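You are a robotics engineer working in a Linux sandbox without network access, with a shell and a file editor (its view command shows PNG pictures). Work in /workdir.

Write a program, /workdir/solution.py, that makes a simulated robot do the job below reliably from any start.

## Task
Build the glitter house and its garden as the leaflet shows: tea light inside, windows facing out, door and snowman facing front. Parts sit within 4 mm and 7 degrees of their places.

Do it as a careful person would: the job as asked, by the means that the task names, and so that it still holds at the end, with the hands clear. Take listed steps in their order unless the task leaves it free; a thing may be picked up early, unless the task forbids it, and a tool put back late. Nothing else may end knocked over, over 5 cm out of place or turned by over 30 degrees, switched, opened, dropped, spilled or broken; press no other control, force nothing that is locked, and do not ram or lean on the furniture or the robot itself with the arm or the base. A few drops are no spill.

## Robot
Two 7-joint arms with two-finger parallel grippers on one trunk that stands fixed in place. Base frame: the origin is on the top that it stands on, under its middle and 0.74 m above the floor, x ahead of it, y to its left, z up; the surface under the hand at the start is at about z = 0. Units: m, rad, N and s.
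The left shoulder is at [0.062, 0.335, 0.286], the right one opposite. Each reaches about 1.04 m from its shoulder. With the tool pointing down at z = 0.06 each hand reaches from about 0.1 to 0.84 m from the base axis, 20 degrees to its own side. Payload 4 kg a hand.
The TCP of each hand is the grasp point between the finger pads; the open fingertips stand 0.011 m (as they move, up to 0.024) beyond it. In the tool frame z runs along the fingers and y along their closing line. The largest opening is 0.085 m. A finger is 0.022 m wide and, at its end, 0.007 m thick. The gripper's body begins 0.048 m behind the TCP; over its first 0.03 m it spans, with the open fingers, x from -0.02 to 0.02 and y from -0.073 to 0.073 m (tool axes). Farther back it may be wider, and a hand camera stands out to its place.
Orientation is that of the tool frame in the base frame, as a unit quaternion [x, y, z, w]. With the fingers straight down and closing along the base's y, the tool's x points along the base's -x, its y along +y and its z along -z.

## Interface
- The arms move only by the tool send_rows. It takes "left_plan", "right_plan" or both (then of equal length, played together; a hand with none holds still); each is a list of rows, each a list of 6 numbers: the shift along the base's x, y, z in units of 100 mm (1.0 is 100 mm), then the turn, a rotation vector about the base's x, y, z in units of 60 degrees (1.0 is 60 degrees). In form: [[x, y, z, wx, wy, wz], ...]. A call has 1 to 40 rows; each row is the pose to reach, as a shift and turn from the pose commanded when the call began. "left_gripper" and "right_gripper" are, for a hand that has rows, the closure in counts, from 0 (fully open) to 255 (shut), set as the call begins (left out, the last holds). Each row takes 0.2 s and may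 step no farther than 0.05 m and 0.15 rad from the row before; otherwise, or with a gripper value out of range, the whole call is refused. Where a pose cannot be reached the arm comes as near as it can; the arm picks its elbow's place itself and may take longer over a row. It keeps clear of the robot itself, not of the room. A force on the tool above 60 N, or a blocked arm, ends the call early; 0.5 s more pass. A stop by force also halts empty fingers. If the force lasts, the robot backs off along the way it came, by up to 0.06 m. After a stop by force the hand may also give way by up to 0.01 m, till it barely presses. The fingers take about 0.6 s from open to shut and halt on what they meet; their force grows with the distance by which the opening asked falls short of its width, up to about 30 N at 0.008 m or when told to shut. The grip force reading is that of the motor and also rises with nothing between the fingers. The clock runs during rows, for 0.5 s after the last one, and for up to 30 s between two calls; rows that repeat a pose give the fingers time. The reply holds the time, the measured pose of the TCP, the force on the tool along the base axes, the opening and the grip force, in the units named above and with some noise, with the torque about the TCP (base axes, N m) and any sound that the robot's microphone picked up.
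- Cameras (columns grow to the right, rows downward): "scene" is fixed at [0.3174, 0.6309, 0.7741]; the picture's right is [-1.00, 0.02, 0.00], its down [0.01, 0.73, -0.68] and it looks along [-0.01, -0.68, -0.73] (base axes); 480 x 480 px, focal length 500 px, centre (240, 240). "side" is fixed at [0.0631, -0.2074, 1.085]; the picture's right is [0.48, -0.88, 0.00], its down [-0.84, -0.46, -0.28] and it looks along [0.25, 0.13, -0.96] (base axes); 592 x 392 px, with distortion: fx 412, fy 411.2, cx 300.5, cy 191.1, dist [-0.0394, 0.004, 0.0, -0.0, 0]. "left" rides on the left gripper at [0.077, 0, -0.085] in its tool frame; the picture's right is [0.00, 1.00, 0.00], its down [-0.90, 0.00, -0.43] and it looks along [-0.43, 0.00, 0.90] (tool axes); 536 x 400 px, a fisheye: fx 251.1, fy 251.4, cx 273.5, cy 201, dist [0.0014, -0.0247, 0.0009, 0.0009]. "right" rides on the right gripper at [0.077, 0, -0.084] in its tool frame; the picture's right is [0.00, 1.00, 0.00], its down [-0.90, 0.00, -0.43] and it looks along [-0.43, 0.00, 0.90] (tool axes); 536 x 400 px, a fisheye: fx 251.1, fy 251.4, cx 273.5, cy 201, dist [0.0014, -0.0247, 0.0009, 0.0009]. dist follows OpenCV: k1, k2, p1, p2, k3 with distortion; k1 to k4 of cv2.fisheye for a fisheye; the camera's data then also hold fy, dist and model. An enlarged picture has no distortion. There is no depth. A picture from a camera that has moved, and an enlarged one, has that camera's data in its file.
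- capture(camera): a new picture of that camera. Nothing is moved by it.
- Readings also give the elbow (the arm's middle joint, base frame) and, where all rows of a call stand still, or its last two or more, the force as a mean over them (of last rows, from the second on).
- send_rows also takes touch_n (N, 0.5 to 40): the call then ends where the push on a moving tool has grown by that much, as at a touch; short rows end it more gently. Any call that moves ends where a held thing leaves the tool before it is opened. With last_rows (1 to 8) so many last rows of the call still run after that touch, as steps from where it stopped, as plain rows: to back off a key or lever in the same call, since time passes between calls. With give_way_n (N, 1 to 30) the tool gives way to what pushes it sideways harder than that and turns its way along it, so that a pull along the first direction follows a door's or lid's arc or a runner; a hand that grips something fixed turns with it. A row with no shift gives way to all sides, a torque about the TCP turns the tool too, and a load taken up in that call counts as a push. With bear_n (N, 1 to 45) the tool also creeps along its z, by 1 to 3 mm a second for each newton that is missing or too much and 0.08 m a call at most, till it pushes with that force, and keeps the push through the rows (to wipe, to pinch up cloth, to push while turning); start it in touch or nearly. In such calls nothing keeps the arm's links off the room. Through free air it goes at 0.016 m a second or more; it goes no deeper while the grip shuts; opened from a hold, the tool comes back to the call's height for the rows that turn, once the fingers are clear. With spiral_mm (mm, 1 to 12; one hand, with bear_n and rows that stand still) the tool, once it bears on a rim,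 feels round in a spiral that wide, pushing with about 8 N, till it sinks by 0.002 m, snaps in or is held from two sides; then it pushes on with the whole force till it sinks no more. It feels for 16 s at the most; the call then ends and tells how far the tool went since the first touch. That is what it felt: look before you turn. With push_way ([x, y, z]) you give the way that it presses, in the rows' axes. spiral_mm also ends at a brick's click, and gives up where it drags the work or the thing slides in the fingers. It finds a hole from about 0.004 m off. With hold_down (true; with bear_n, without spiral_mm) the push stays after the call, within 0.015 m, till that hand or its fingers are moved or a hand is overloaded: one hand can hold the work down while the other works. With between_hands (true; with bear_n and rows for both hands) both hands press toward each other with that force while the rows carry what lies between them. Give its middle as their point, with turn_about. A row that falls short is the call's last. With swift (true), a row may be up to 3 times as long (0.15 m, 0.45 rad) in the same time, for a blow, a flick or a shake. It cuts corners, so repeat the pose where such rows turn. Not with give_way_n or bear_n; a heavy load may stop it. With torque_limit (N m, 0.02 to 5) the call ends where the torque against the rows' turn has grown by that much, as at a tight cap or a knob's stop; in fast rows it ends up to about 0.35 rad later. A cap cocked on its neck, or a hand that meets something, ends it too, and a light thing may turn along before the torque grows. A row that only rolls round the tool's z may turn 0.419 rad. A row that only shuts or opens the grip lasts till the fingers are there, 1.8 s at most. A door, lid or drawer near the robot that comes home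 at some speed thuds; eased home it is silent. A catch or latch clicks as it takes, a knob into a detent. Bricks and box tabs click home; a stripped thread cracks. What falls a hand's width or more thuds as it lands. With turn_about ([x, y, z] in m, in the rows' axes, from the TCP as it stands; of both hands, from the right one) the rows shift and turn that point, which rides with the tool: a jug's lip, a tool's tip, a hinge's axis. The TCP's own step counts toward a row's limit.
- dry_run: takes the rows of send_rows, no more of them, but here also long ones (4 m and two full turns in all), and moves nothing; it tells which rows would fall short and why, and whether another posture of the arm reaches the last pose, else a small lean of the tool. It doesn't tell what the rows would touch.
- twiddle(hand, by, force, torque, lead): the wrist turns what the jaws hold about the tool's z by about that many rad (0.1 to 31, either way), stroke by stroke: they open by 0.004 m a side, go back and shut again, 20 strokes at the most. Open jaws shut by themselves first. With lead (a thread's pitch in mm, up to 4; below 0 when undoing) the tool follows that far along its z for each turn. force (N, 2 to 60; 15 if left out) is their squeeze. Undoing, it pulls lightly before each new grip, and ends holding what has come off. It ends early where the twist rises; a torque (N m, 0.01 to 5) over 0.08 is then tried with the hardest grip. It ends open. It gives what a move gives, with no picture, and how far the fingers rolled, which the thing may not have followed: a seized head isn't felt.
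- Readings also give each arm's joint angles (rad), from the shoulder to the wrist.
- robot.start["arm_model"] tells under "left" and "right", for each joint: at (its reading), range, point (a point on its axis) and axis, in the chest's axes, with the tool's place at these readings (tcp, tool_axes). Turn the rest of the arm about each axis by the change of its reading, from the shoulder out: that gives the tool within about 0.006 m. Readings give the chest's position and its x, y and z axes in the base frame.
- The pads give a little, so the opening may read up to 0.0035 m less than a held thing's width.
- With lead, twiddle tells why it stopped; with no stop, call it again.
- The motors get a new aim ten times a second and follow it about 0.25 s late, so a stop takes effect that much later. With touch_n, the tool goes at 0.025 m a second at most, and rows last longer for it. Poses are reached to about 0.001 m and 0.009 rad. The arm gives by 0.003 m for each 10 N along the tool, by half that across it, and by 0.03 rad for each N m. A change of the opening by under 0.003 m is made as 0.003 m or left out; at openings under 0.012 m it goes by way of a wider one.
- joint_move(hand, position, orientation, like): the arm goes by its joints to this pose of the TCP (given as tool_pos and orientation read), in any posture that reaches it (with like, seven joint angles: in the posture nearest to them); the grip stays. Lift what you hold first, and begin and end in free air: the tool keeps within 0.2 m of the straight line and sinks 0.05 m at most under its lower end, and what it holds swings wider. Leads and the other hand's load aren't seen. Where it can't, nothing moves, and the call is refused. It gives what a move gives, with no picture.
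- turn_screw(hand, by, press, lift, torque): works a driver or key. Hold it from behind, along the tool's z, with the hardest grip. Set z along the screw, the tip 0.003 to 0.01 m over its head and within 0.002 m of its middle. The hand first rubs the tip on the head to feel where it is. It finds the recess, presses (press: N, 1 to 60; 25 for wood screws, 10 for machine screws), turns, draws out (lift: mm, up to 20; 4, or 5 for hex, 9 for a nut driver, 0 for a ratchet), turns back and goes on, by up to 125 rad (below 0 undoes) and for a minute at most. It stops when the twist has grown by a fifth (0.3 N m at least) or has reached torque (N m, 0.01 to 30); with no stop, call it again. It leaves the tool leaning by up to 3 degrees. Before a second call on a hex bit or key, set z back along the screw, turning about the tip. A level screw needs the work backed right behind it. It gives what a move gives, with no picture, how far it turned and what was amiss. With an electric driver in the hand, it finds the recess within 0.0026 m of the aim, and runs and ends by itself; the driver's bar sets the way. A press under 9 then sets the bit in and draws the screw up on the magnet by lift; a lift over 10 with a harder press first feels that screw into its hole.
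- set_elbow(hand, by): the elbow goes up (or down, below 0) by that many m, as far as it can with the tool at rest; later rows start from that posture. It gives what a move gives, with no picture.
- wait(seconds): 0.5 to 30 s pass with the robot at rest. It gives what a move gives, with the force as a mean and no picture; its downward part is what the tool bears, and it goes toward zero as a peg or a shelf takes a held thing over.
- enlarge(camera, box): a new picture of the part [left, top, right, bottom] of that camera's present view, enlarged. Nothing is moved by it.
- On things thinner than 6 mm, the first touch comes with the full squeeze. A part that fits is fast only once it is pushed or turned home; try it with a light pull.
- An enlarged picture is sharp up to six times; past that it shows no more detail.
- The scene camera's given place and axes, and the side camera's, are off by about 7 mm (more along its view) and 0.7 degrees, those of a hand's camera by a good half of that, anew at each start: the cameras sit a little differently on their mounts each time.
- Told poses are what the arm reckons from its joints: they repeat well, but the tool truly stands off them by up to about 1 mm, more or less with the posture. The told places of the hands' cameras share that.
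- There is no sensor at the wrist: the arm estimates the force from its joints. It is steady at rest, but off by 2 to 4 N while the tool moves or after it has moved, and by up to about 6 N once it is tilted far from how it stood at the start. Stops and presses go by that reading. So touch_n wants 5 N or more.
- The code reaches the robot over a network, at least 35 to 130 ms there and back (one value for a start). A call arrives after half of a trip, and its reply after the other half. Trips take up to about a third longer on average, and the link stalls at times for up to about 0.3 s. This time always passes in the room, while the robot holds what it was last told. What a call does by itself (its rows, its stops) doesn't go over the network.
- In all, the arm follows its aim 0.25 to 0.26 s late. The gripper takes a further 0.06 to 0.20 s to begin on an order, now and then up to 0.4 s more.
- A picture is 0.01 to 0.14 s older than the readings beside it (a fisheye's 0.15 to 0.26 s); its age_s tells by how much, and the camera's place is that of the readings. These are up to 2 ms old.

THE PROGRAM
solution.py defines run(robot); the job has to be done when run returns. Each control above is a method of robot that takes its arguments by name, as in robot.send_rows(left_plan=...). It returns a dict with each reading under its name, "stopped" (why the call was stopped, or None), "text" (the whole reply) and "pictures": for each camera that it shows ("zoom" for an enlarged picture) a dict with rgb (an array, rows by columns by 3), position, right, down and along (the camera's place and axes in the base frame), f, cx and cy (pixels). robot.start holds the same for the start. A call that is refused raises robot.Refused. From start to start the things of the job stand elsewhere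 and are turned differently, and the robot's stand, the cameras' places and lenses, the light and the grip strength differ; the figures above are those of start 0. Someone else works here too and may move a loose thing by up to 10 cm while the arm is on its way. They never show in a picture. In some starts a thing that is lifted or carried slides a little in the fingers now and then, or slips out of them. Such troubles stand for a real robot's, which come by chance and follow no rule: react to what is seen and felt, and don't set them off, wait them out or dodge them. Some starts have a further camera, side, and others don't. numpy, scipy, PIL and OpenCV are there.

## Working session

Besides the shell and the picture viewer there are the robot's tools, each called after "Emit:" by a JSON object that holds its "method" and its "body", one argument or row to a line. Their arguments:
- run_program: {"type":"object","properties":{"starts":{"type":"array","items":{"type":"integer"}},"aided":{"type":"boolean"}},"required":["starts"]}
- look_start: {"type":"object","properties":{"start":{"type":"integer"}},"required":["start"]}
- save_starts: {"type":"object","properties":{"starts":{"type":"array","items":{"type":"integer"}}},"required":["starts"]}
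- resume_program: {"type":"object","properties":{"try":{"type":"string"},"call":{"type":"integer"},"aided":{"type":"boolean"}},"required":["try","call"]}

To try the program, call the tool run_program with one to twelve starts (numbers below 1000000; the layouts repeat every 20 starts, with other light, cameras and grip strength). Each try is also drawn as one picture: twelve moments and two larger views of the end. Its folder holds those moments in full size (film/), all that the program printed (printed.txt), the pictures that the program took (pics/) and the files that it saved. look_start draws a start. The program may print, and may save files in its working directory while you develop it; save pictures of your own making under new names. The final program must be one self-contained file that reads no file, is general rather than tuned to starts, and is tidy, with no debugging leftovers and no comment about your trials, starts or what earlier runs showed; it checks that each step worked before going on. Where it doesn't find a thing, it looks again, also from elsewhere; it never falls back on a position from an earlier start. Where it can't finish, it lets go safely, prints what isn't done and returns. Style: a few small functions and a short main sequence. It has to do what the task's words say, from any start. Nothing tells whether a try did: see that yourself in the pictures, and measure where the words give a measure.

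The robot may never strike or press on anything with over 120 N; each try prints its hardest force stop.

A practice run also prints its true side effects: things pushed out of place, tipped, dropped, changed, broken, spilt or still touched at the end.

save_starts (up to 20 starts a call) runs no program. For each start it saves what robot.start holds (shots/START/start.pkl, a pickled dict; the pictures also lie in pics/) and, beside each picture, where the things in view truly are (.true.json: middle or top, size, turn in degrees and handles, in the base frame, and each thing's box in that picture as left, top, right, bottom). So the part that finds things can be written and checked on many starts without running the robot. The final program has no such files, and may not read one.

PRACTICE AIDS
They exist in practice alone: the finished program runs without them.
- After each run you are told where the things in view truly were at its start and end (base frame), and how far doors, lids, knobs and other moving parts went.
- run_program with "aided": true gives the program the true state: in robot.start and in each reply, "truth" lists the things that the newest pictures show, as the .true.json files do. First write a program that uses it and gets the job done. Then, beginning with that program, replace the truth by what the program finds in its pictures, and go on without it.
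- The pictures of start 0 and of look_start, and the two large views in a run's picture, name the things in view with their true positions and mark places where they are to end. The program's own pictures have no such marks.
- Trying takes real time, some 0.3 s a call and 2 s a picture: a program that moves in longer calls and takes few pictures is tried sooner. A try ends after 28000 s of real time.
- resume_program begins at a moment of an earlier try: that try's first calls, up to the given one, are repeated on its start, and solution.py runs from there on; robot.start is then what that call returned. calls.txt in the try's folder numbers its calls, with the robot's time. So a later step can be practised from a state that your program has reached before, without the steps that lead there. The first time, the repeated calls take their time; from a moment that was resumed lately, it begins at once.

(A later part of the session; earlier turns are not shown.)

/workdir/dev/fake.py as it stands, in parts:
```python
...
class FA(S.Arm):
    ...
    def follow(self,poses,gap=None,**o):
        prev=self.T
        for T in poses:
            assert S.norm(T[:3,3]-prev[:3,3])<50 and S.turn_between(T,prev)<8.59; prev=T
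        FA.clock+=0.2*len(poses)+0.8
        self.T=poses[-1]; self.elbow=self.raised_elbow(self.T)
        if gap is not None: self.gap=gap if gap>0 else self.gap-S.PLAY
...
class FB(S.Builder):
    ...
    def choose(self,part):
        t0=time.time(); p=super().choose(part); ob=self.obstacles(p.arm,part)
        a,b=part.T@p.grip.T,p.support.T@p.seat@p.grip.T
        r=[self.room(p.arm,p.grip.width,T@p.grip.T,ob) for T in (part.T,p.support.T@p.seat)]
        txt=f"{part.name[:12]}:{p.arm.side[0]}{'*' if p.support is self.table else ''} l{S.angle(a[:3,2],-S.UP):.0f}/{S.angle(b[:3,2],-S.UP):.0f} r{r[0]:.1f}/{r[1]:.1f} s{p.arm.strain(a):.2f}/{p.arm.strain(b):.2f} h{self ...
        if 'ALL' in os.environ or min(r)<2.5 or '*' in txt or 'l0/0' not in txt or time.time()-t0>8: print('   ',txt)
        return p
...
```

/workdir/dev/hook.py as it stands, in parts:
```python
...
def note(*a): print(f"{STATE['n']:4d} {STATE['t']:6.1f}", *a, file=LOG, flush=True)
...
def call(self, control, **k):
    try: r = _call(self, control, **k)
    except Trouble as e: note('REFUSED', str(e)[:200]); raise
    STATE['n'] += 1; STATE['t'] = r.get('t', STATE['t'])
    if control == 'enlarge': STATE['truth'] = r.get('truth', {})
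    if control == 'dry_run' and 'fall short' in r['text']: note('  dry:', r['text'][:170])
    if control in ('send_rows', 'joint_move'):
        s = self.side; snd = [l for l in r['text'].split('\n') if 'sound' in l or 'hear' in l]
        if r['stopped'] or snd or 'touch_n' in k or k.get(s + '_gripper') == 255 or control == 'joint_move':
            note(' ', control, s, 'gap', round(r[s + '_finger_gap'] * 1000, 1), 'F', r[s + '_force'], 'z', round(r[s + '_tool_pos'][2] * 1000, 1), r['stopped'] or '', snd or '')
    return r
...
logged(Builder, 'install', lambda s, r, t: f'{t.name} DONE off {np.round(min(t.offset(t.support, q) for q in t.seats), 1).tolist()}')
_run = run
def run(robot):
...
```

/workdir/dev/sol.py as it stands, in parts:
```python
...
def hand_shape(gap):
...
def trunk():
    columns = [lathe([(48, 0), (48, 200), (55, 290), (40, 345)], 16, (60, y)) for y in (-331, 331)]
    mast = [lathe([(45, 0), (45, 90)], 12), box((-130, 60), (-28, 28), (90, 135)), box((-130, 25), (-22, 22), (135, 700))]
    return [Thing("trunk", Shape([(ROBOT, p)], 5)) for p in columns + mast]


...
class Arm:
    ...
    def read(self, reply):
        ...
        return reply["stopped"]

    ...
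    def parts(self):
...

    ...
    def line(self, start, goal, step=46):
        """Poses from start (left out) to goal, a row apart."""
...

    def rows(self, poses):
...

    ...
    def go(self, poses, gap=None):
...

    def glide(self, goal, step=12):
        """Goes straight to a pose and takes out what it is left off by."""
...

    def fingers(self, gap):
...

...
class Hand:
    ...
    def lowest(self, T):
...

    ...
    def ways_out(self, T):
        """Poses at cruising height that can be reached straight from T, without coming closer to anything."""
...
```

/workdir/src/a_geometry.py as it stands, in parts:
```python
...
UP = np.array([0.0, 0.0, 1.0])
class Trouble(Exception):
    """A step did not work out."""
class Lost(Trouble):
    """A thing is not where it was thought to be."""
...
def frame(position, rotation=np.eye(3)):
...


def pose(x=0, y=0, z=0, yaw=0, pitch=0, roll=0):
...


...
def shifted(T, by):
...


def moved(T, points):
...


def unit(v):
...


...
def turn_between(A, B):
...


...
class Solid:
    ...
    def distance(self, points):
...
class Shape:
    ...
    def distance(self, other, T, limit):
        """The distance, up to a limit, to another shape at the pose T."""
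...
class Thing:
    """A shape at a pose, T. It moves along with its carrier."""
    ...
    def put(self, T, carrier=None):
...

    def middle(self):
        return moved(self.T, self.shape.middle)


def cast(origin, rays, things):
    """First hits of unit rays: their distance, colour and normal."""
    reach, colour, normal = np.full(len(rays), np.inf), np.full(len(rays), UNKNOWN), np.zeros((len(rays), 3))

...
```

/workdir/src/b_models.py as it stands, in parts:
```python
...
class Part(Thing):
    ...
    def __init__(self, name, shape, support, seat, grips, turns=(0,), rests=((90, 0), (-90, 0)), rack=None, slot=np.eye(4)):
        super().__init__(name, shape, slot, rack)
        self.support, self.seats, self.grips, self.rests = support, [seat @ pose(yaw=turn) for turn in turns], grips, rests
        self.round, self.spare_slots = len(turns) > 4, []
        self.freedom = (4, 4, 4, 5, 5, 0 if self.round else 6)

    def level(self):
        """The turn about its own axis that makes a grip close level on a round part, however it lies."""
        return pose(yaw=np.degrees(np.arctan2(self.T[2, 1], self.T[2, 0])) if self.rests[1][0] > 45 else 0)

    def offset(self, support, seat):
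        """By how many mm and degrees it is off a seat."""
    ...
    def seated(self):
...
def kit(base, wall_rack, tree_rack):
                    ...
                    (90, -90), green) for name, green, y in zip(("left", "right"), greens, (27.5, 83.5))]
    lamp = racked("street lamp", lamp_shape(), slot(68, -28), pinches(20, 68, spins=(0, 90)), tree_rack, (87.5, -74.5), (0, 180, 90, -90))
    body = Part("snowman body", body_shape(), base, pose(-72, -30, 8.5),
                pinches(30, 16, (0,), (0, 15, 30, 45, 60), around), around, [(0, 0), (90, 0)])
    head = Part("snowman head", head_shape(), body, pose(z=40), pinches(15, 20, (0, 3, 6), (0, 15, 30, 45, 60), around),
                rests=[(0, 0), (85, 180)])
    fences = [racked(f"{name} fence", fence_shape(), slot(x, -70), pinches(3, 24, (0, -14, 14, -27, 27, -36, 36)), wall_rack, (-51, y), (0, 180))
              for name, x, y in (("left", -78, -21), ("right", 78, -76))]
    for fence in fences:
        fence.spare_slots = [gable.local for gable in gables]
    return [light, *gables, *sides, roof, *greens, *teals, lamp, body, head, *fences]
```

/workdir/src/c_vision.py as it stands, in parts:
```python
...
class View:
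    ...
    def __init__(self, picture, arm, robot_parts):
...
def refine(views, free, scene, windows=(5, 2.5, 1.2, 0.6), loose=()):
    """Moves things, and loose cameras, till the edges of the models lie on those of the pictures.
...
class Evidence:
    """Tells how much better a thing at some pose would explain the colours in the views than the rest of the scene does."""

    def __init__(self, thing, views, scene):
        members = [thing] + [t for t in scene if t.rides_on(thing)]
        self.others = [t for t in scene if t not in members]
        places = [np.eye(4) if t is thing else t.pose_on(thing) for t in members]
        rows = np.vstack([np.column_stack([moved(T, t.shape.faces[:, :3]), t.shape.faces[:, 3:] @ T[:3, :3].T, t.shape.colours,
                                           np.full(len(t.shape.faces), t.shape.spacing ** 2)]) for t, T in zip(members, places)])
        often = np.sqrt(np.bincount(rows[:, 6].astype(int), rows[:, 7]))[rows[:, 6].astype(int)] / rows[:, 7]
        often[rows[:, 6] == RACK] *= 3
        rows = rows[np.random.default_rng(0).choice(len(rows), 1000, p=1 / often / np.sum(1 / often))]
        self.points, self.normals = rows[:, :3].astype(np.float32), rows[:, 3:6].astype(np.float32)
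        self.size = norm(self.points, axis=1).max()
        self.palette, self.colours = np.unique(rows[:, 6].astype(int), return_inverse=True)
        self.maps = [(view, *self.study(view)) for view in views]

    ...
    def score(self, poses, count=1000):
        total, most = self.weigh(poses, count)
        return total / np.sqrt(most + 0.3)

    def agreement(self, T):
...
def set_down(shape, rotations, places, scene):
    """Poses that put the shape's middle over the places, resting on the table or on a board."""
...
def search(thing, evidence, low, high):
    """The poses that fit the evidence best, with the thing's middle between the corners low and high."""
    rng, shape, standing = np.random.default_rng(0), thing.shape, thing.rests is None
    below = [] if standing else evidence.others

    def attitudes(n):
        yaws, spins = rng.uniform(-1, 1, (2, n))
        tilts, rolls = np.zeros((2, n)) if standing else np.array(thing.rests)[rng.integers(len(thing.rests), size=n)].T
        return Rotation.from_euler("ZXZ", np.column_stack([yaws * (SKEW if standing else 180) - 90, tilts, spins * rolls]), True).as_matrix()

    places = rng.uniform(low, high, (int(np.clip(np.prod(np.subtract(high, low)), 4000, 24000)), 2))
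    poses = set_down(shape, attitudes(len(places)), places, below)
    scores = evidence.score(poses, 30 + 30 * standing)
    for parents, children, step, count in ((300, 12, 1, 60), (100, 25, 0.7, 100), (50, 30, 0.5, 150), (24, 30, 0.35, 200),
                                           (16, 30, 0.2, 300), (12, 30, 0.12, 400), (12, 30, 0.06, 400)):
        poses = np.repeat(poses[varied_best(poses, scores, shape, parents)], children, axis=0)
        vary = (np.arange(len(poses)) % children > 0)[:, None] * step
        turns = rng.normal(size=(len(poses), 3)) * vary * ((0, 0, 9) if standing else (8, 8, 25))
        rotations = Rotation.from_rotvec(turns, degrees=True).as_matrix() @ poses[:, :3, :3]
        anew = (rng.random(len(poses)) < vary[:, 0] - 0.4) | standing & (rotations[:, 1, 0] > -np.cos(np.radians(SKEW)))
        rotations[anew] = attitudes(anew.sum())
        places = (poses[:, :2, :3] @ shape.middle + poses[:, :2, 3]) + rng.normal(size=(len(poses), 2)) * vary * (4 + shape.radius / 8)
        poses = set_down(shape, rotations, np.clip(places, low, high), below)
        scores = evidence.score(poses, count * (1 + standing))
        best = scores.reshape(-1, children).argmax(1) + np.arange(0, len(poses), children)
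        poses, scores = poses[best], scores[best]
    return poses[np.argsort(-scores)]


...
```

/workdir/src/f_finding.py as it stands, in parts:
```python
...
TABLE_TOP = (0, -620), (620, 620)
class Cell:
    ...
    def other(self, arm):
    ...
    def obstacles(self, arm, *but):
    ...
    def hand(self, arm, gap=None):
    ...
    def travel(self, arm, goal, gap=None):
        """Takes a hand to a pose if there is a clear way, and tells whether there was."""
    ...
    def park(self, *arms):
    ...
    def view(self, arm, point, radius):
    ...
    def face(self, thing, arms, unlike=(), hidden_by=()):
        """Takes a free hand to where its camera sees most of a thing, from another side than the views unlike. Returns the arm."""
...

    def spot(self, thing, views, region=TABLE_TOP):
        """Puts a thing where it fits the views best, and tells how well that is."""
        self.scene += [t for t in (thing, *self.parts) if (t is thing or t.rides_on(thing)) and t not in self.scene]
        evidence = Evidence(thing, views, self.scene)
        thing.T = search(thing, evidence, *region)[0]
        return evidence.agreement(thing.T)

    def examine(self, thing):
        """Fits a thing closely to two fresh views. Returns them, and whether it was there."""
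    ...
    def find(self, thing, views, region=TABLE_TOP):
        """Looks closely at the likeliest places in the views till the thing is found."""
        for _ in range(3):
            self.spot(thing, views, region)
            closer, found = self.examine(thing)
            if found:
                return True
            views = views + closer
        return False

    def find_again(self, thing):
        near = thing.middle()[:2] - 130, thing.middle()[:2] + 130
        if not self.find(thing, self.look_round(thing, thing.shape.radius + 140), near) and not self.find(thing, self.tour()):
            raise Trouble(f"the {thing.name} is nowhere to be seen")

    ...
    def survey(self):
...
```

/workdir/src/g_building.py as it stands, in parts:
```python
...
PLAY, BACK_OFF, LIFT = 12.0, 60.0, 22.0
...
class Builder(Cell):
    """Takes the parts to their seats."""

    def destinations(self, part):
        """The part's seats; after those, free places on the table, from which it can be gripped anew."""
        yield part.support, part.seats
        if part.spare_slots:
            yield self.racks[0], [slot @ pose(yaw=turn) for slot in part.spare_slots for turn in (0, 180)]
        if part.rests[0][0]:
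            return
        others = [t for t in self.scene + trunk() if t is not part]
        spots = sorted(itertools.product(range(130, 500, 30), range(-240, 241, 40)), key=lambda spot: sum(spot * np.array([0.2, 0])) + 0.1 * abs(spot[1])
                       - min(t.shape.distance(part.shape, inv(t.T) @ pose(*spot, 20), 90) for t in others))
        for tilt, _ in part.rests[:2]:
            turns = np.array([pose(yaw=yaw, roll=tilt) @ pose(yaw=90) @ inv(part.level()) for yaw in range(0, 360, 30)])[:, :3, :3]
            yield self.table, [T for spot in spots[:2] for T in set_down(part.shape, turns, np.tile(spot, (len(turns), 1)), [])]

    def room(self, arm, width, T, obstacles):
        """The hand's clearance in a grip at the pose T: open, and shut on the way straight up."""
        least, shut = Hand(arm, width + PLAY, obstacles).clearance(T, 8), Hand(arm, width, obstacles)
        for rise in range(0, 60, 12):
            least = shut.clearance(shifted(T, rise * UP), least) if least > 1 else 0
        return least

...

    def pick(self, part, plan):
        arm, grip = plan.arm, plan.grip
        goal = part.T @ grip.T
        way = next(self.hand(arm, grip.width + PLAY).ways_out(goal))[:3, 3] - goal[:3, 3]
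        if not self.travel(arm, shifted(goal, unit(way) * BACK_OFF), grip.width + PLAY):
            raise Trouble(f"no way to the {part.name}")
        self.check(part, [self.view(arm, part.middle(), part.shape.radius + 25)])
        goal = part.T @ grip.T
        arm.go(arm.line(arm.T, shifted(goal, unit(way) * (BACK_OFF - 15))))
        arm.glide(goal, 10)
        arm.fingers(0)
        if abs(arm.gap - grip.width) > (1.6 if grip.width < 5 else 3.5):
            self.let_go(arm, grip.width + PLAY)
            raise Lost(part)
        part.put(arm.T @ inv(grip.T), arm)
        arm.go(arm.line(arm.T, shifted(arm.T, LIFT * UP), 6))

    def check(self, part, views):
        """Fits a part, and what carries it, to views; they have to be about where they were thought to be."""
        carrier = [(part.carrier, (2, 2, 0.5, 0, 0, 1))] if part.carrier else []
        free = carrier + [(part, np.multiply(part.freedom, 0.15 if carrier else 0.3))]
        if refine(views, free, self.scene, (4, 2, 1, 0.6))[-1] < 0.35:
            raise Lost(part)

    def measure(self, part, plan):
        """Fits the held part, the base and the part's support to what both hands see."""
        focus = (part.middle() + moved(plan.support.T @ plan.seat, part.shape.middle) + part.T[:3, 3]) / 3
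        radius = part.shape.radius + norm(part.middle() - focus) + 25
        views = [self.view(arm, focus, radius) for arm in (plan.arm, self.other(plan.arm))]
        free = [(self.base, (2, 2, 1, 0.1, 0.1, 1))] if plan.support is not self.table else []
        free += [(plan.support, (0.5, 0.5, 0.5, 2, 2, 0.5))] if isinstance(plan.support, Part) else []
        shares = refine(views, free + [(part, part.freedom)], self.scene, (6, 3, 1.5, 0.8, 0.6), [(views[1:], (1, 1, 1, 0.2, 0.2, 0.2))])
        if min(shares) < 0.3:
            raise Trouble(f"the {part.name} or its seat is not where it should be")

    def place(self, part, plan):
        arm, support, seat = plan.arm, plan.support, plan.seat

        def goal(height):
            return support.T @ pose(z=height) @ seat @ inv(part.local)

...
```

```bash
cd /workdir && python3 - <<'E'
def sub(f,a,b,n=1):
    s=open(f).read(); assert a in s,(f,a); open(f,'w').write(s.replace(a,b) if n==0 else s.replace(a,b,n))
# slots as candidates, rejected places
sub('src/a_geometry.py','''    def middle(self):
        return moved(self.T, self.shape.middle)
''','''    def middle(self):
        return moved(self.T, self.shape.middle)

    def slots(self):
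        """Poses in which something would hold it upright."""
        return []
''')
sub('src/b_models.py','''        self.round, self.spare_slots = len(turns) > 4, []
''','''        self.round, self.rack, self.rack_slots = len(turns) > 4, rack, [slot] * bool(rack)
''')
sub('src/b_models.py','''    def level(self):''','''    def slots(self):
        return [self.rack.T @ slot @ pose(yaw=turn) for slot in self.rack_slots for turn in (0, 180)] + [self.support.T @ s for s in self.seats]

    def level(self):''')
sub('src/b_models.py','''        fence.spare_slots = [gable.local for gable in gables]''','''        fence.rack_slots += [gable.local for gable in gables]''')
sub('src/c_vision.py','''    def __init__(self, thing, views, scene):
        members''','''    def __init__(self, thing, views, scene, ruled_out=()):
        self.middle, self.ruled_out = thing.shape.middle, np.reshape(ruled_out, (-1, 3))
        members''')
sub('src/c_vision.py','''        return total / np.sqrt(most + 0.3)
''','''        middles = poses[:, :3, :3] @ self.middle + poses[:, :3, 3]
        return total / np.sqrt(most + 0.3) - (norm(middles[:, None] - self.ruled_out, axis=2) < 25).any(1)
''')
sub('src/c_vision.py','''    return poses[np.argsort(-scores)]
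''','''    poses = np.array([*poses, *(T for T in thing.slots() if np.array_equal(np.clip(T[:2, 3], low, high), T[:2, 3]))])
    return poses[np.argsort(-evidence.score(poses))]
''')
sub('src/f_finding.py','''    def spot(self, thing, views, region=TABLE_TOP):''','''    def spot(self, thing, views, region=TABLE_TOP, ruled_out=()):''')
sub('src/f_finding.py','''evidence = Evidence(thing, views, self.scene)
        thing.T''','''evidence = Evidence(thing, views, self.scene, ruled_out)
        thing.T''')
sub('src/f_finding.py','''        for _ in range(3):
            self.spot(thing, views, region)
            closer, found = self.examine(thing)
            if found:
                return True
            views = views + closer
''','''        ruled_out = []
        for attempt in range(4):
            self.spot(thing, views, region, ruled_out)
            closer, found = self.examine(thing)
            if found:
                return True
            views, ruled_out = views + closer, ruled_out + [thing.middle()] * (attempt > 0)
''')
sub('src/f_finding.py','''    def find_again(self, thing):
''','''    def find_again(self, thing):
        thing.put(thing.T)
''')
s=open('src/g_building.py').read()
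a=s.index('    def destinations'); b=s.index('    def room(')
s=s[:a]+'''    def free_spots(self, part):
        """Places on the table between the arms, the roomiest first."""
        others = [t for t in self.scene + trunk() if t is not part]
        return sorted(itertools.product(range(130, 500, 30), range(-240, 241, 40)), key=lambda spot: 0.2 * spot[0] + 0.1 * abs(spot[1])
                      - min(t.shape.distance(part.shape, inv(t.T) @ pose(*spot, 20), 90) for t in others))

    def destinations(self, part):
        """The part's seats; after those, places from which it can be gripped anew."""
        yield part.support, part.seats
        if part.rack:
            yield part.rack, [slot @ pose(yaw=turn) for slot in part.rack_slots[1:] for turn in (0, 180)]
            return
        spots = self.free_spots(part)[:2]
        for tilt, _ in part.rests[:2]:
            turns = np.array([pose(yaw=yaw, roll=tilt) @ pose(yaw=90) @ inv(part.level()) for yaw in range(0, 360, 30)])[:, :3, :3]
            yield self.table, [T for spot in spots for T in set_down(part.shape, turns, np.tile(spot, (len(turns), 1)), [])]

'''+s[b:]
a=s.index('    def pick(')
s=s[:a]+'''    def pick(self, part, plan):
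        arm, grip = plan.arm, plan.grip
        goal = part.T @ grip.T
        way = next(self.hand(arm, grip.width + PLAY).ways_out(goal), shifted(goal, UP))[:3, 3] - goal[:3, 3]
        if not self.travel(arm, shifted(goal, unit(way) * BACK_OFF), grip.width + PLAY):
            raise Trouble(f"no way to the {part.name}")
        self.check(part, [self.view(arm, part.middle(), part.shape.radius + 25)])
        goal = part.T @ grip.T
        arm.go(arm.line(arm.T, shifted(goal, unit(way) * (BACK_OFF - 15))))
        arm.glide(goal, 10)
        arm.fingers(0)
        if not holds(plan):
            self.let_go(plan)
            raise Lost(part)
        part.put(arm.T @ inv(grip.T), arm)
        arm.go(arm.line(arm.T, shifted(arm.T, LIFT * UP), 6))

    def check(self, part, views):
        """Fits a part, and what carries it, to views; they have to be about where they were thought to be."""
        carrier = [(part.carrier, (2, 2, 0.5, 0, 0, 1))] if part.carrier else []
        free = carrier + [(part, np.multiply(part.freedom, 0.15 if carrier else 0.3))]
        for (thing, _), share in zip(free, refine(views, free, self.scene, (4, 2, 1, 0.6))):
            if share < 0.3:
                raise Lost(thing)

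    def measure(self, part, plan):
        """Fits the part, and what it is to sit on, to what both hands see."""
        focus = (part.middle() + moved(plan.support.T @ plan.seat, part.shape.middle) + part.T[:3, 3]) / 3
        radius = part.shape.radius + norm(part.middle() - focus) + 25
        views = [self.view(arm, focus, radius) for arm in (plan.arm, self.other(plan.arm))]
        free = [(t, (0.5, 0.5, 0.5, 2, 2, 0.5) if t.carrier else (2, 2, 1, 0.1, 0.1, 1))
                for t in (plan.support.carrier, plan.support) if t not in (None, self.table)] + [(part, part.freedom)]
        shares = refine(views, free, self.scene, (6, 3, 1.5, 0.8, 0.6), [(views[1:], (1, 1, 1, 0.2, 0.2, 0.2))])
        for (thing, _), share in zip(free, shares):
            if share < 0.3:
                raise Trouble(f"the {part.name} is not seen in the hand") if thing.carrier is plan.arm else Lost(thing)

    def place(self, part, plan):
        arm, support, seat = plan.arm, plan.support, plan.seat

        def goal(height):
            return support.T @ pose(z=height) @ seat @ inv(part.local)

        hover = self.hover(plan, part, self.obstacles(arm))
        if not self.travel(arm, goal(hover)):
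            raise Trouble(f"no way to the seat of the {part.name}")
        self.face(Thing(part.name, part.shape, support.T @ seat), [self.other(arm)],
                  hidden_by=[Thing("", hand_shape(round(arm.gap)), goal(h)) for h in (0, hover)] + arm.parts()[1:])
        stages = [hover] + [h for h in part.pauses if h < hover - 10] + [-0.3]
        for _ in range(4):
            for height, lower in zip(stages, stages[1:]):
                for _ in range(3):
                    self.measure(part, plan)
                    off = norm(moved(goal(height) @ part.local, part.shape.outline) - moved(part.T, part.shape.outline), axis=1).max()
                    arm.glide(goal(height), 6)
                    if off < 2:
                        break
                if arm.follow(arm.line(arm.T, goal(lower), 3), touch_n=8):
                    break
            self.measure(part, plan)
            if part.offset(support, seat)[0] < 2.5:
                part.put(part.T, support if support is not self.table else None)
                self.let_go(plan)
                return self.measure(part, plan)
            arm.go(arm.line(arm.T, shifted(arm.T, UP * (goal(hover) - arm.T)[2, 3]), 6))
        raise Trouble(f"the {part.name} does not go in")

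    def let_go(self, plan):
        arm = plan.arm
        arm.fingers(plan.grip.width + PLAY)
        out = next(self.hand(arm).ways_out(arm.T), shifted(arm.T, UP))
        arm.go(arm.line(arm.T, shifted(arm.T, unit(out[:3, 3] - arm.T[:3, 3]) * BACK_OFF), 12))

    def set_aside(self, part, plan):
        """Lays a part that is still in the hand on a free place."""
        arm = plan.arm
        self.travel(arm, shifted(arm.T, np.r_[self.free_spots(part)[0], part.shape.radius + 20] - part.middle()))
        arm.follow(arm.line(arm.T, shifted(arm.T, -UP * self.hand(arm).lowest(arm.T)), 4), touch_n=8)
        part.put(part.T)
        self.let_go(plan)

    def install(self, part):
        """Brings a part to its seat, and tries again where a step fails."""
        plan = lost = None
        for _ in range(8):
            try:
                if lost:
                    self.find_again(lost)
                    lost = None
                if part.carrier not in self.arms:
                    if part.seated():
                        return
                    self.park(*self.arms)
                    plan = self.choose(part)
                    self.pick(part, plan)
                self.place(part, plan)
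            except Lost as missing:
                lost = missing.args[0]
            except Trouble as trouble:
                print(f"{part.name}: {trouble}")
            if part.carrier in self.arms and not holds(plan):
                part.put(part.T)
                lost = part
        if part.carrier in self.arms:
            self.set_aside(part, plan)
        if lost or not part.seated():
            raise Trouble(f"the {part.name} could not be put in its place")


def holds(plan):
    return abs(plan.arm.gap - plan.grip.width) < (1.6 if plan.grip.width < 5 else 3.5)


def run(robot):
    builder = Builder(robot)
    try:
        builder.survey()
        for part in builder.parts:
            builder.install(part)
    except Trouble as trouble:
        print("Not done:", trouble)
    builder.park(*builder.arms)
'''
open('src/g_building.py','w').write(s)
sub('src/b_models.py','''        self.freedom = (4, 4, 4, 5, 5, 0 if self.round else 6)
''','''        self.freedom, self.pauses = (4, 4, 4, 5, 5, 0 if self.round else 6), [18]
''')
sub('src/b_models.py','''    for fence in fences:
''','''    for teal in teals:
        teal.pauses = [56, 18]
    for fence in fences:
''')
sub('dev/hook.py','''        if r['stopped'] or snd or''','''        rows = k.get(s + '_plan')
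        if rows:
            w = np.array(rows[-1]); G = frame(self.T[:3, 3] + w[:3] * 100, Rotation.from_rotvec(w[3:] * np.pi / 3).as_matrix() @ self.T[:3, :3])
            A = frame(np.array(r[s + '_tool_pos']) * 1000, Rotation.from_quat(r[s + '_orientation']).as_matrix())
            if not r['stopped'] and (norm((G - A)[:3, 3]) > 3 or turn_between(G, A) > 2): note('  SHORT', np.round((A - G)[:3, 3], 1), round(turn_between(G, A), 1), np.round(np.degrees(r[s + '_joint angles'])), len(rows), r['text'][:200].replace('\\n', ' / '))
        if r['stopped'] or snd or''')
sub('dev/hook.py',"_run = run","_print = print\ndef print(*a, **k):\n    if 'file' not in k: note('PRINT', *a)\n    _print(*a, **k)\nlogged(Cell, 'find_again', lambda s, r, t: t.name)\n_run = run")
E
python3 dev/build.py x dev/hook.py; sed -i 's/p.support is self.table/p.support is not part.support/' dev/fake.py; bash dev/fakeall.sh "0 16" "3 19"
```

```text
0 tour 14
    tea light:l l15/15 r8.0/2.7 s0.61/0.58 h11 t3
    roof:r l11/0 r8.0/8.0 s0.58/0.47 h14 t0
    left green t:l l15/15 r8.0/8.0 s0.41/0.45 h20 t0
    right green :l l15/15 r8.0/8.0 s0.46/0.38 h20 t0
    street lamp:r l15/15 r8.0/3.5 s0.77/0.47 h20 t1
    snowman body:r l45/45 r7.5/4.5 s0.67/0.59 h17 t1
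    snowman head:r l40/45 r4.0/6.7 s0.76/0.60 h14 t1
    left fence:l l30/30 r8.0/8.0 s0.64/0.81 h20 t1
   clock 974 cpu 28
16 tour 14
    tea light:r l15/15 r8.0/2.7 s0.71/0.55 h11 t1
    back wall:l l15/15 r8.0/8.0 s0.57/0.49 h20 t0
    left wall:r l15/15 r8.0/6.6 s0.69/0.49 h86 t0
    roof:r l4/15 r8.0/8.0 s0.58/0.59 h14 t0
    left green t:l l15/15 r8.0/8.0 s0.61/0.62 h20 t0
    right green :r l15/15 r8.0/8.0 s0.62/0.51 h20 t0
    street lamp:l l15/15 r8.0/2.5 s0.73/0.43 h20 t1
    snowman body:r l45/45 r4.4/2.4 s0.87/0.52 h47 t3
    snowman head:r l15/15 r8.0/7.6 s0.92/0.61 h14 t1
    left fence:l* l30/30 r8.0/8.0 s0.74/0.44 h20 t1
    left fence:l* l15/15 r8.0/8.0 s0.65/0.65 h20 t1
    left fence:l* l15/15 r8.0/8.0 s0.65/0.65 h20 t1
    left fence:l* l15/15 r8.0/8.0 s0.65/0.65 h20 t1
    left fence:l* l15/15 r8.0/8.0 s0.65/0.65 h20 t1
    left fence:l* l15/15 r8.0/8.0 s0.65/0.65 h20 t1
    left fence:l* l15/15 r8.0/8.0 s0.65/0.65 h20 t1
    left fence:l* l15/15 r8.0/8.0 s0.65/0.65 h20 t1
   TROUBLE the left fence could not be put in its place
   clock 1342 cpu 41
3 tour 14
    tea light:l l15/15 r8.0/2.7 s0.60/0.60 h11 t2
    right green :r l15/15 r8.0/8.0 s0.66/0.50 h20 t0
    street lamp:r l30/30 r8.0/5.1 s0.81/0.79 h20 t1
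    right fence:r l15/15 r8.0/8.0 s0.58/0.88 h20 t1
   clock 1005 cpu 27
19 tour 14
    back wall:l l15/15 r8.0/8.0 s0.77/0.56 h20 t0
    door wall:r l15/15 r8.0/8.0 s0.70/0.72 h20 t0
    right wall:l l15/15 r8.0/6.6 s0.67/0.51 h86 t0
    roof:r l32/30 r8.0/8.0 s0.63/0.74 h14 t0
    left green t:l l15/15 r8.0/8.0 s0.29/0.68 h20 t0
    street lamp:r l30/30 r8.0/1.1 s0.91/0.49 h20 t1
    snowman body:r l15/15 r8.0/4.5 s0.50/0.41 h17 t2
    snowman head:r l30/30 r8.0/7.1 s0.86/0.52 h14 t2
    left fence:r l15/15 r8.0/4.6 s0.73/0.42 h20 t1
    right fence:r* l30/30 r7.6/8.0 s0.08/0.27 h17 t0
    right fence:l l15/15 r8.0/8.0 s0.86/0.53 h20 t1
   clock 1017 cpu 31
```

Emit:
{"method": "run_program", "body": {
  "starts": [3,7,13,15,1,8],
  "aided": true
}}

```text
start 3: the program ran to its end; ended at 1856 s after 1426 calls; force stops 0; side effects: none; picture: runs/012_start3/film.png
truly, at the start (base frame, m): snowy base middle [0.37, -0.002, 0.013], turned -91.0 degrees; battery tea light middle [0.279, 0.19, 0.037], turned -97.0 degrees; door wall middle [0.384, 0.344, 0.066], turned -91.0 degrees; back wall middle [0.44, 0.344, 0.066], turned -91.0 degrees; side wall middle [0.386, 0.232, 0.042], turned -91.0 degrees; side wall middle [0.438, 0.232, 0.042], turned -91.0 degrees; house roof middle [0.396, -0.37, 0.059], turned -132.0 degrees; green tree half middle [0.253, -0.227, 0.057], turned -90.0 degrees; teal tree half middle [0.365, -0.227, 0.057], turned -90.0 degrees; green tree half middle [0.309, -0.227, 0.057], turned -90.0 degrees; teal tree half middle [0.421, -0.227, 0.057], turned -90.0 degrees; picket fence middle [0.273, 0.346, 0.029], turned -91.0 degrees; picket fence middle [0.328, 0.345, 0.029], turned -91.0 degrees; snowman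 body middle [0.066, -0.192, 0.025], turned -136.0 degrees; snowman head middle [0.169, -0.153, 0.015], turned 36.0 degrees; street lamp middle [0.263, -0.383, 0.053], turned -90.0 degrees
truly, at the end (base frame, m): snowy base middle [0.37, -0.003, 0.013], turned -91.0 degrees; battery tea light middle [0.403, -0.003, 0.04], turned -45.0 degrees; door wall middle [0.364, -0.002, 0.067], turned -91.0 degrees; back wall middle [0.438, -0.004, 0.067], turned 89.0 degrees; side wall middle [0.403, 0.039, 0.043], turned 179.0 degrees; side wall middle [0.401, -0.046, 0.043], turned -1.0 degrees; house roof middle [0.406, -0.003, 0.117], turned -92.0 degrees; green tree half middle [0.412, 0.097, 0.058], turned -91.0 degrees; teal tree half middle [0.412, 0.096, 0.058], turned 179.0 degrees; green tree half middle [0.402, -0.104, 0.058], turned -91.0 degrees; teal tree half middle [0.402, -0.103, 0.058], turned 178.0 degrees; picket fence middle [0.272, 0.345, 0.029], turned -90.0 degrees; picket fence middle [0.327, 0.345, 0.029], turned -90.0 degrees; snowman body middle [0.342, 0.07, 0.034], turned -38.0 degrees; snowman head middle [0.151, -0.069, 0.015], turned 46.0 degrees; street lamp middle [0.34, -0.07, 0.054], turned -91.0 degrees
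left wall: the left wall does not go in
left wall: the left wall does not go in
left wall: the left wall does not go in
left wall: the left wall does not go in
right green tree half: the right green tree half does not go in
left teal tree half: the left teal tree half does not go in
left teal tree half: the left teal tree half does not go in
left teal tree half: the left teal tree half does not go in
snowman head: no way to grip the snowman head
snowman head: no way to grip the snowman head
snowman head: no way to grip the snowman head
snowman head: no way to grip the snowman head
snowman head: no way to grip the snowman head
snowman head: no way to grip the snowman head
snowman head: no way to grip the snowman head
snowman head: no way to grip the snowman head
Not done: the snowman head could not be put in its place

start 7: the program ran to its end; ended at 463 s after 225 calls; force stops 0; side effects: none; picture: runs/012_start7/film.png
truly, at the start (base frame, m): snowy base middle [0.309, 0.018, 0.013], turned -90.0 degrees; battery tea light middle [0.258, 0.213, 0.037], turned 19.0 degrees; door wall middle [0.367, 0.351, 0.066], turned -86.0 degrees; back wall middle [0.423, 0.355, 0.066], turned -86.0 degrees; side wall middle [0.378, 0.24, 0.042], turned -86.0 degrees; side wall middle [0.43, 0.243, 0.042], turned -86.0 degrees; house roof middle [0.404, -0.351, 0.059], turned -152.0 degrees; green tree half middle [0.253, -0.227, 0.057], turned -90.0 degrees; teal tree half middle [0.365, -0.227, 0.057], turned -90.0 degrees; green tree half middle [0.309, -0.227, 0.057], turned -90.0 degrees; teal tree half middle [0.421, -0.227, 0.057], turned -90.0 degrees; picket fence middle [0.256, 0.344, 0.029], turned -86.0 degrees; picket fence middle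 [0.311, 0.348, 0.029], turned -86.0 degrees; snowman body middle [0.285, -0.443, 0.025], turned 152.0 degrees; snowman head middle [0.178, -0.4, 0.015], turned 128.0 degrees; street lamp middle [0.263, -0.383, 0.053], turned -90.0 degrees
truly, at the end (base frame, m): snowy base middle [0.309, 0.018, 0.013], turned -90.0 degrees; battery tea light middle [0.258, 0.213, 0.037], turned 19.0 degrees; door wall middle [0.367, 0.351, 0.066], turned -86.0 degrees; back wall middle [0.423, 0.355, 0.066], turned -86.0 degrees; side wall middle [0.378, 0.24, 0.042], turned -86.0 degrees; side wall middle [0.43, 0.243, 0.042], turned -86.0 degrees; house roof middle [0.404, -0.351, 0.059], turned -152.0 degrees; green tree half middle [0.253, -0.227, 0.057], turned -90.0 degrees; teal tree half middle [0.365, -0.227, 0.057], turned -90.0 degrees; green tree half middle [0.309, -0.227, 0.057], turned -90.0 degrees; teal tree half middle [0.421, -0.227, 0.057], turned -90.0 degrees; picket fence middle [0.256, 0.344, 0.029], turned -86.0 degrees; picket fence middle [0.311, 0.348, 0.029], turned -86.0 degrees; snowman body middle [0.285, -0.443, 0.025], turned 152.0 degrees; snowman head middle [0.178, -0.4, 0.015], turned 128.0 degrees; street lamp middle [0.263, -0.383, 0.053], turned -90.0 degrees
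Not done: the snowman head is nowhere to be seen

start 13: the program ran to its end; ended at 1063 s after 806 calls; force stops 0; side effects: none; picture: runs/012_start13/film.png
truly, at the start (base frame, m): snowy base middle [0.309, -0.008, 0.013], turned -86.0 degrees; battery tea light middle [0.227, 0.21, 0.037], turned 138.0 degrees; door wall middle [0.324, 0.345, 0.066], turned -90.0 degrees; back wall middle [0.38, 0.345, 0.066], turned -90.0 degrees; side wall middle [0.328, 0.233, 0.042], turned -90.0 degrees; side wall middle [0.38, 0.233, 0.042], turned -90.0 degrees; house roof middle [0.332, -0.367, 0.059], turned 179.0 degrees; green tree half middle [0.196, -0.231, 0.057], turned -87.0 degrees; teal tree half middle [0.307, -0.225, 0.057], turned -87.0 degrees; green tree half middle [0.252, -0.228, 0.057], turned -87.0 degrees; teal tree half middle [0.363, -0.223, 0.057], turned -87.0 degrees; picket fence middle [0.213, 0.345, 0.029], turned -90.0 degrees; picket fence middle [0.268, 0.345, 0.029], turned -90.0 degrees; snowman body middle [0.17, -0.062, 0.025], turned -159.0 degrees; snowman head middle [0.244, -0.47, 0.015], turned 177.0 degrees; street lamp middle [0.213, -0.386, 0.053], turned -87.0 degrees
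truly, at the end (base frame, m): snowy base middle [0.309, -0.008, 0.013], turned -86.0 degrees; battery tea light middle [0.342, -0.005, 0.04], turned 171.0 degrees; door wall middle [0.303, -0.008, 0.067], turned -86.0 degrees; back wall middle [0.375, -0.003, 0.067], turned 94.0 degrees; side wall middle [0.131, 0.121, 0.002], turned 179.0 degrees; side wall middle [0.38, 0.233, 0.042], turned -90.0 degrees; house roof middle [0.332, -0.367, 0.059], turned 179.0 degrees; green tree half middle [0.196, -0.231, 0.057], turned -87.0 degrees; teal tree half middle [0.307, -0.225, 0.057], turned -87.0 degrees; green tree half middle [0.252, -0.228, 0.057], turned -87.0 degrees; teal tree half middle [0.363, -0.223, 0.057], turned -87.0 degrees; picket fence middle [0.213, 0.345, 0.029], turned -90.0 degrees; picket fence middle [0.268, 0.345, 0.029], turned -90.0 degrees; snowman body middle [0.17, -0.062, 0.025], turned -159.0 degrees; snowman head middle [0.244, -0.47, 0.015], turned 177.0 degrees; street lamp middle [0.213, -0.386, 0.053], turned -87.0 degrees
left wall: the left wall does not go in
left wall: the left wall does not go in
left wall: the left wall does not go in
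left wall: the left wall does not go in
left wall: the left wall does not go in
left wall: the left wall does not go in
left wall: the left wall does not go in
left wall: the left wall does not go in
Not done: the left wall could not be put in its place

start 15: the program ran to its end; ended at 680 s after 454 calls; force stops 0; side effects: none; picture: runs/012_start15/film.png
truly, at the start (base frame, m): snowy base middle [0.355, 0.05, 0.013], turned -82.0 degrees; battery tea light middle [0.305, 0.259, 0.037], turned -141.0 degrees; door wall middle [0.373, 0.401, 0.066], turned -83.0 degrees; back wall middle [0.428, 0.408, 0.066], turned -83.0 degrees; side wall middle [0.39, 0.29, 0.042], turned -83.0 degrees; side wall middle [0.442, 0.297, 0.042], turned -83.0 degrees; house roof middle [0.429, -0.322, 0.049], turned 172.0 degrees; green tree half middle [0.253, -0.177, 0.057], turned -90.0 degrees; teal tree half middle [0.365, -0.177, 0.057], turned -90.0 degrees; green tree half middle [0.309, -0.177, 0.057], turned -90.0 degrees; teal tree half middle [0.421, -0.177, 0.057], turned -90.0 degrees; picket fence middle [0.263, 0.387, 0.029], turned -83.0 degrees; picket fence middle [0.317, 0.394, 0.029], turned -83.0 degrees; snowman body middle [0.188, -0.107, 0.025], turned 65.0 degrees; snowman head middle [0.27, -0.377, 0.015], turned 30.0 degrees; street lamp middle [0.263, -0.333, 0.053], turned -90.0 degrees
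truly, at the end (base frame, m): snowy base middle [0.288, 0.029, 0.013], turned -79.0 degrees; battery tea light middle [0.319, 0.035, 0.04], turned -57.0 degrees; door wall middle [0.281, 0.027, 0.066], turned -79.0 degrees; back wall middle [0.353, 0.042, 0.067], turned 101.0 degrees; side wall middle [0.312, 0.077, 0.043], turned -169.0 degrees; side wall middle [0.328, -0.007, 0.043], turned 11.0 degrees; house roof middle [0.319, 0.035, 0.117], turned -78.0 degrees; green tree half middle [0.308, 0.134, 0.058], turned -79.0 degrees; teal tree half middle [0.426, 0.109, 0.002], turned -20.0 degrees; green tree half middle [0.341, -0.063, 0.058], turned -79.0 degrees; teal tree half middle [0.42, -0.177, 0.057], turned -90.0 degrees; picket fence middle [0.263, 0.387, 0.029], turned -83.0 degrees; picket fence middle [0.317, 0.394, 0.029], turned -83.0 degrees; snowman body middle [0.188, -0.107, 0.025], turned 65.0 degrees; snowman head middle [0.27, -0.377, 0.015], turned 30.0 degrees; street lamp middle [0.263, -0.333, 0.053], turned -90.0 degrees
left teal tree half: stopped in row 19 (left hand): the held thing left the tool; the commanded pose is now the measured one
left teal tree half: no way to grip the left teal tree half
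left teal tree half: no way to grip the left teal tree half
left teal tree half: no way to grip the left teal tree half
left teal tree half: no way to grip the left teal tree half
left teal tree half: no way to grip the left teal tree half
left teal tree half: no way to grip the left teal tree half
left teal tree half: no way to grip the left teal tree half
Not done: the left teal tree half could not be put in its place

start 1: the program ran to its end; ended at 1379 s after 991 calls; force stops 0; side effects: none; picture: runs/012_start1/film.png
truly, at the start (base frame, m): snowy base middle [0.318, -0.05, 0.013], turned -80.0 degrees; battery tea light middle [0.241, 0.166, 0.037], turned 134.0 degrees; door wall middle [0.324, 0.295, 0.066], turned -90.0 degrees; back wall middle [0.38, 0.295, 0.066], turned -90.0 degrees; side wall middle [0.328, 0.183, 0.042], turned -90.0 degrees; side wall middle [0.38, 0.183, 0.042], turned -90.0 degrees; house roof middle [0.373, -0.46, 0.049], turned 58.0 degrees; green tree half middle [0.193, -0.271, 0.057], turned -91.0 degrees; teal tree half middle [0.305, -0.274, 0.057], turned -91.0 degrees; green tree half middle [0.249, -0.272, 0.057], turned -91.0 degrees; teal tree half middle [0.361, -0.275, 0.057], turned -91.0 degrees; picket fence middle [0.213, 0.295, 0.029], turned -90.0 degrees; picket fence middle [0.268, 0.295, 0.029], turned -90.0 degrees; snowman body middle [0.064, -0.448, 0.025], turned -97.0 degrees; snowman head middle [0.428, -0.383, 0.012], turned 94.0 degrees; street lamp middle [0.2, -0.427, 0.053], turned -91.0 degrees
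truly, at the end (base frame, m): snowy base middle [0.318, -0.05, 0.013], turned -80.0 degrees; battery tea light middle [0.349, -0.045, 0.04], turned 110.0 degrees; door wall middle [0.312, -0.052, 0.067], turned -80.0 degrees; back wall middle [0.383, -0.039, 0.067], turned 100.0 degrees; side wall middle [0.342, -0.003, 0.043], turned -170.0 degrees; side wall middle [0.356, -0.087, 0.043], turned 10.0 degrees; house roof middle [0.35, -0.045, 0.115], turned -80.0 degrees; green tree half middle [0.34, 0.055, 0.058], turned -80.0 degrees; teal tree half middle [0.34, 0.055, 0.058], turned 10.0 degrees; green tree half middle [0.368, -0.143, 0.058], turned -80.0 degrees; teal tree half middle [0.368, -0.143, 0.058], turned -170.0 degrees; picket fence middle [0.213, 0.295, 0.029], turned -90.0 degrees; picket fence middle [0.268, 0.295, 0.029], turned -90.0 degrees; snowman body middle [0.064, -0.448, 0.025], turned -97.0 degrees; snowman head middle [0.428, -0.383, 0.012], turned 94.0 degrees; street lamp middle [0.302, -0.122, 0.054], turned 11.0 degrees
left green tree half: the left green tree half does not go in
street lamp: the street lamp does not go in
snowman body: no way to grip the snowman body
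snowman body: no way to grip the snowman body
snowman body: no way to grip the snowman body
snowman body: no way to grip the snowman body
snowman body: no way to grip the snowman body
snowman body: no way to grip the snowman body
snowman body: no way to grip the snowman body
snowman body: no way to grip the snowman body
Not done: the snowman body could not be put in its place

start 8: the program ran to its end; ended at 1417 s after 930 calls; force stops 0; side effects: none; picture: runs/012_start8/film.png
truly, at the start (base frame, m): snowy base middle [0.348, 0.043, 0.013], turned -81.0 degrees; battery tea light middle [0.247, 0.281, 0.037], turned 158.0 degrees; door wall middle [0.377, 0.389, 0.066], turned -95.0 degrees; back wall middle [0.433, 0.384, 0.066], turned -95.0 degrees; side wall middle [0.371, 0.277, 0.042], turned -95.0 degrees; side wall middle [0.423, 0.272, 0.042], turned -95.0 degrees; house roof middle [0.361, -0.355, 0.049], turned -86.0 degrees; green tree half middle [0.249, -0.183, 0.057], turned -86.0 degrees; teal tree half middle [0.361, -0.176, 0.057], turned -86.0 degrees; green tree half middle [0.305, -0.179, 0.057], turned -86.0 degrees; teal tree half middle [0.417, -0.172, 0.057], turned -86.0 degrees; picket fence middle [0.267, 0.399, 0.029], turned -95.0 degrees; picket fence middle [0.322, 0.394, 0.029], turned -95.0 degrees; snowman body middle [0.157, -0.094, 0.025], turned -70.0 degrees; snowman head middle [0.194, -0.016, 0.015], turned -27.0 degrees; street lamp middle [0.269, -0.338, 0.053], turned -86.0 degrees
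truly, at the end (base frame, m): snowy base middle [0.348, 0.043, 0.013], turned -81.0 degrees; battery tea light middle [0.38, 0.048, 0.04], turned -105.0 degrees; door wall middle [0.342, 0.042, 0.067], turned -81.0 degrees; back wall middle [0.413, 0.053, 0.067], turned 99.0 degrees; side wall middle [0.373, 0.09, 0.043], turned -171.0 degrees; side wall middle [0.386, 0.006, 0.043], turned 9.0 degrees; house roof middle [0.38, 0.048, 0.115], turned -81.0 degrees; green tree half middle [0.372, 0.149, 0.058], turned -81.0 degrees; teal tree half middle [0.372, 0.148, 0.058], turned 9.0 degrees; green tree half middle [0.398, -0.05, 0.058], turned -81.0 degrees; teal tree half middle [0.397, -0.05, 0.058], turned 9.0 degrees; picket fence middle [0.267, 0.399, 0.029], turned -95.0 degrees; picket fence middle [0.322, 0.394, 0.029], turned -95.0 degrees; snowman body middle [0.307, 0.11, 0.034], turned 11.0 degrees; snowman head middle [0.307, 0.11, 0.064], turned -16.0 degrees; street lamp middle [0.331, -0.028, 0.054], turned -81.0 degrees
back wall: the back wall does not go in
door wall: the door wall does not go in
left fence: the wall rack is nowhere to be seen
Not done: the left fence could not be put in its place
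```

```bash
cd /workdir && cat > dev/lg.sh <<'E'
# dev/lg.sh RUN from-pattern count : compact log excerpt
grep -m1 -A${3:-20} -- "$2" runs/$1/log.txt | sed -e 's/, /,/g' -e 's/-0\.0\b/0/g' -e 's/\b0\.0\b/0/g' -e 's/send_rows //' -e 's/measure //' -e 's/  */ /g' -e 's/; the commanded pose.*//' -e 's/stopped in row/row/' | cut -c1-${4:-230}
E
bash dev/lg.sh 012_start13 "choose left wall" 22; tail -qn1 runs/012_*/log.txt; grep -c SHORT runs/012_*/log.txt
```

```text
 192 346.6 choose left wall right on base lean 0/0 grip [0,0,63.0]
 196 354.5 #22 check wall rack 0.78 d[-0.1,0,0,0,0,0] | left wall 0.96 d[0,-0.1,0.1,-0.1,0,0] true[-0.5,0.7,-0.1] y-90.0/-90 t0/0.1
 200 360.3 right gap 2.8 F [0.3,1.3,3.5] z 82.9 
 201 361.9 pick left wall
 207 371.2 #23 base 0.69 d[0,-0.1,0,0,0,0.2] | left wall 0.90 d[-0.6,0.8,-1.1,0,-0.1,0.6] true[-0.6,1.5,1.4] y-176.0/-176 t1/0.5 cam[0.1,-0.5,0.2,0,0,0.1]
 210 379.5 right gap 2.8 F [1.5,-0.8,1.8] z 101.3 
 212 379.5 #24 base 0.72 d[-0.2,-1.2,0.5,0,0,-0.4] | left wall 0.75 d[1.6,0,0,-0.9,0.8,2.9] true[1.8,2.3,1.1] y-177.0/-173 t1/0.7 cam[-0.3,-1.3,0.2,0.2,0,0.1]
 216 382.2 #25 base 0.78 d[-0.4,0.1,0.4,0,0,-0.1] | left wall 0.74 d[-0.2,-0.2,-0.1,0,0,-0.6] true[0.8,2.1,0.2] y180.0/-177 t1/0.3 cam[-0.2,-1.2,0,0.2,0,0.1]
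 219 386.5 right gap 2.8 F [0,0.7,1.6] z 98.0 row 5 (right hand): the force on the tool changed by as much as was asked
 221 386.5 #26 base 0.80 d[0.3,-0.7,0.1,0,0,0] | left wall 0.75 d[0.8,0.5,0.8,0.7,-0.4,-1.5] true[1.8,2.1,-0.2] y-180.0/-178 t2/1.1 cam[-0.5,-1.5,0,0.2,-0.1,0.1]
 224 390.6 #27 base 0.69 d[0.3,2.0,-0.7,0,0,0.4] | left wall 0.88 d[-2.2,-0.2,-0.9,0.2,-0.6,-0.9] true[-0.6,1.3,0.5] y-180.0/-179 t1/1.5 cam[0,-0.4,0.2,0,0,0.1]
 228 393.3 #28 base 0.72 d[0.3,0.1,-0.2,0,0,0.1] | left wall 0.80 d[-0.1,0.1,-0.1,0,0.1,0.1] true[-1.0,1.3,0.7] y-177.0/-176 t0/0.3 cam[0,-0.2,0.2,0,0,0]
 231 401.4 right gap 2.8 F [1.2,1.0,0.9] z 102.0 
 233 401.4 #29 base 0.73 d[-0.8,-1.6,0.5,0,0,-0.5] | left wall 0.78 d[1.8,-0.8,0.5,-0.6,0.3,1.0] true[1.5,1.9,0.3] y-177.0/-175 t0/0.4 cam[-0.2,-1.4,0.1,0.2,0,0.1]
 236 405.8 right gap 2.8 F [-1.0,0.4,0.3] z 97.9 row 5 (right hand): the force on the tool changed by as much as was asked
 238 405.8 #30 base 0.73 d[0.4,0,0.1,0,0,-0.1] | left wall 0.64 d[-0.6,0.5,0.4,0.3,0.6,0.7] true[1.5,1.7,0] y-178.0/-176 t1/0.8 cam[-0.4,-1.2,0,0.2,0,0.1]
 241 409.8 #31 base 0.71 d[0,1.5,-0.7,0,0,0.4] | left wall 0.90 d[-1.0,0,-1.0,0.3,-0.8,-1.8] true[-0.1,1.7,1.1] y-178.0/-178 t1/1.1 cam[0.1,-0.4,0.2,0,0,0.1]
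 244 418.0 right gap 2.8 F [1.6,-0.4,1.5] z 102.6 
 246 418.0 #32 base 0.77 d[-0.4,-1.4,0.7,0,0,-0.4] | left wall 0.78 d[1.8,0,0.6,-0.3,-0.1,0.6] true[1.4,2.0,0.7] y-177.0/-176 t0/0.2 cam[-0.2,-1.3,0.1,0.2,0,0.1]
 250 420.8 #33 base 0.74 d[0,0.1,0.1,0,0,0] | left wall 0.72 d[-0.5,-0.3,0,-0.2,0.2,0.5] true[0.7,1.7,0.3] y-178.0/-176 t0/0.2 cam[-0.3,-1.2,0,0.2,0,0.1]
 253 425.1 right gap 2.8 F [0.6,1.8,3.1] z 97.1 row 5 (right hand): the force on the tool changed by as much as was asked
 255 425.1 #34 base 0.74 d[0.2,0.1,0.1,0,0,0] | left wall 0.77 d[0.1,0.2,0.5,-0.1,0.3,0.6] true[1.3,2.0,0.7] y-178.0/-176 t1/0.2 cam[-0.4,-1.2,-0.1,0.2,0,0.1]
 258 429.2 #35 base 0.70 d[0.5,1.0,-0.7,0,0,0.5] | left wall 0.89 d[-1.1,0.6,-0.9,0.7,-0.6,-1.7] true[-0.5,1.7,0.6] y-178.0/-178 t1/0.9 cam[-0.1,-0.5,0.1,0,0,0.1]
 991 1378.9 END real 2072 cpu 227
 806 1062.6 END real 1646 cpu 128
 454  680.4 END real 867 cpu 91
1426 1856.1 END real 3017 cpu 243
 225  463.0 END real 544 cpu 108
 930 1416.9 END real 1802 cpu 243
runs/012_start1/log.txt:0
runs/012_start13/log.txt:0
runs/012_start15/log.txt:0
runs/012_start3/log.txt:1
runs/012_start7/log.txt:0
runs/012_start8/log.txt:0
```

```bash
cd /workdir/dev && OMP_NUM_THREADS=1 python3 snap.py 012_start13 29
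```

```text
measure [0.81 0.78]
```

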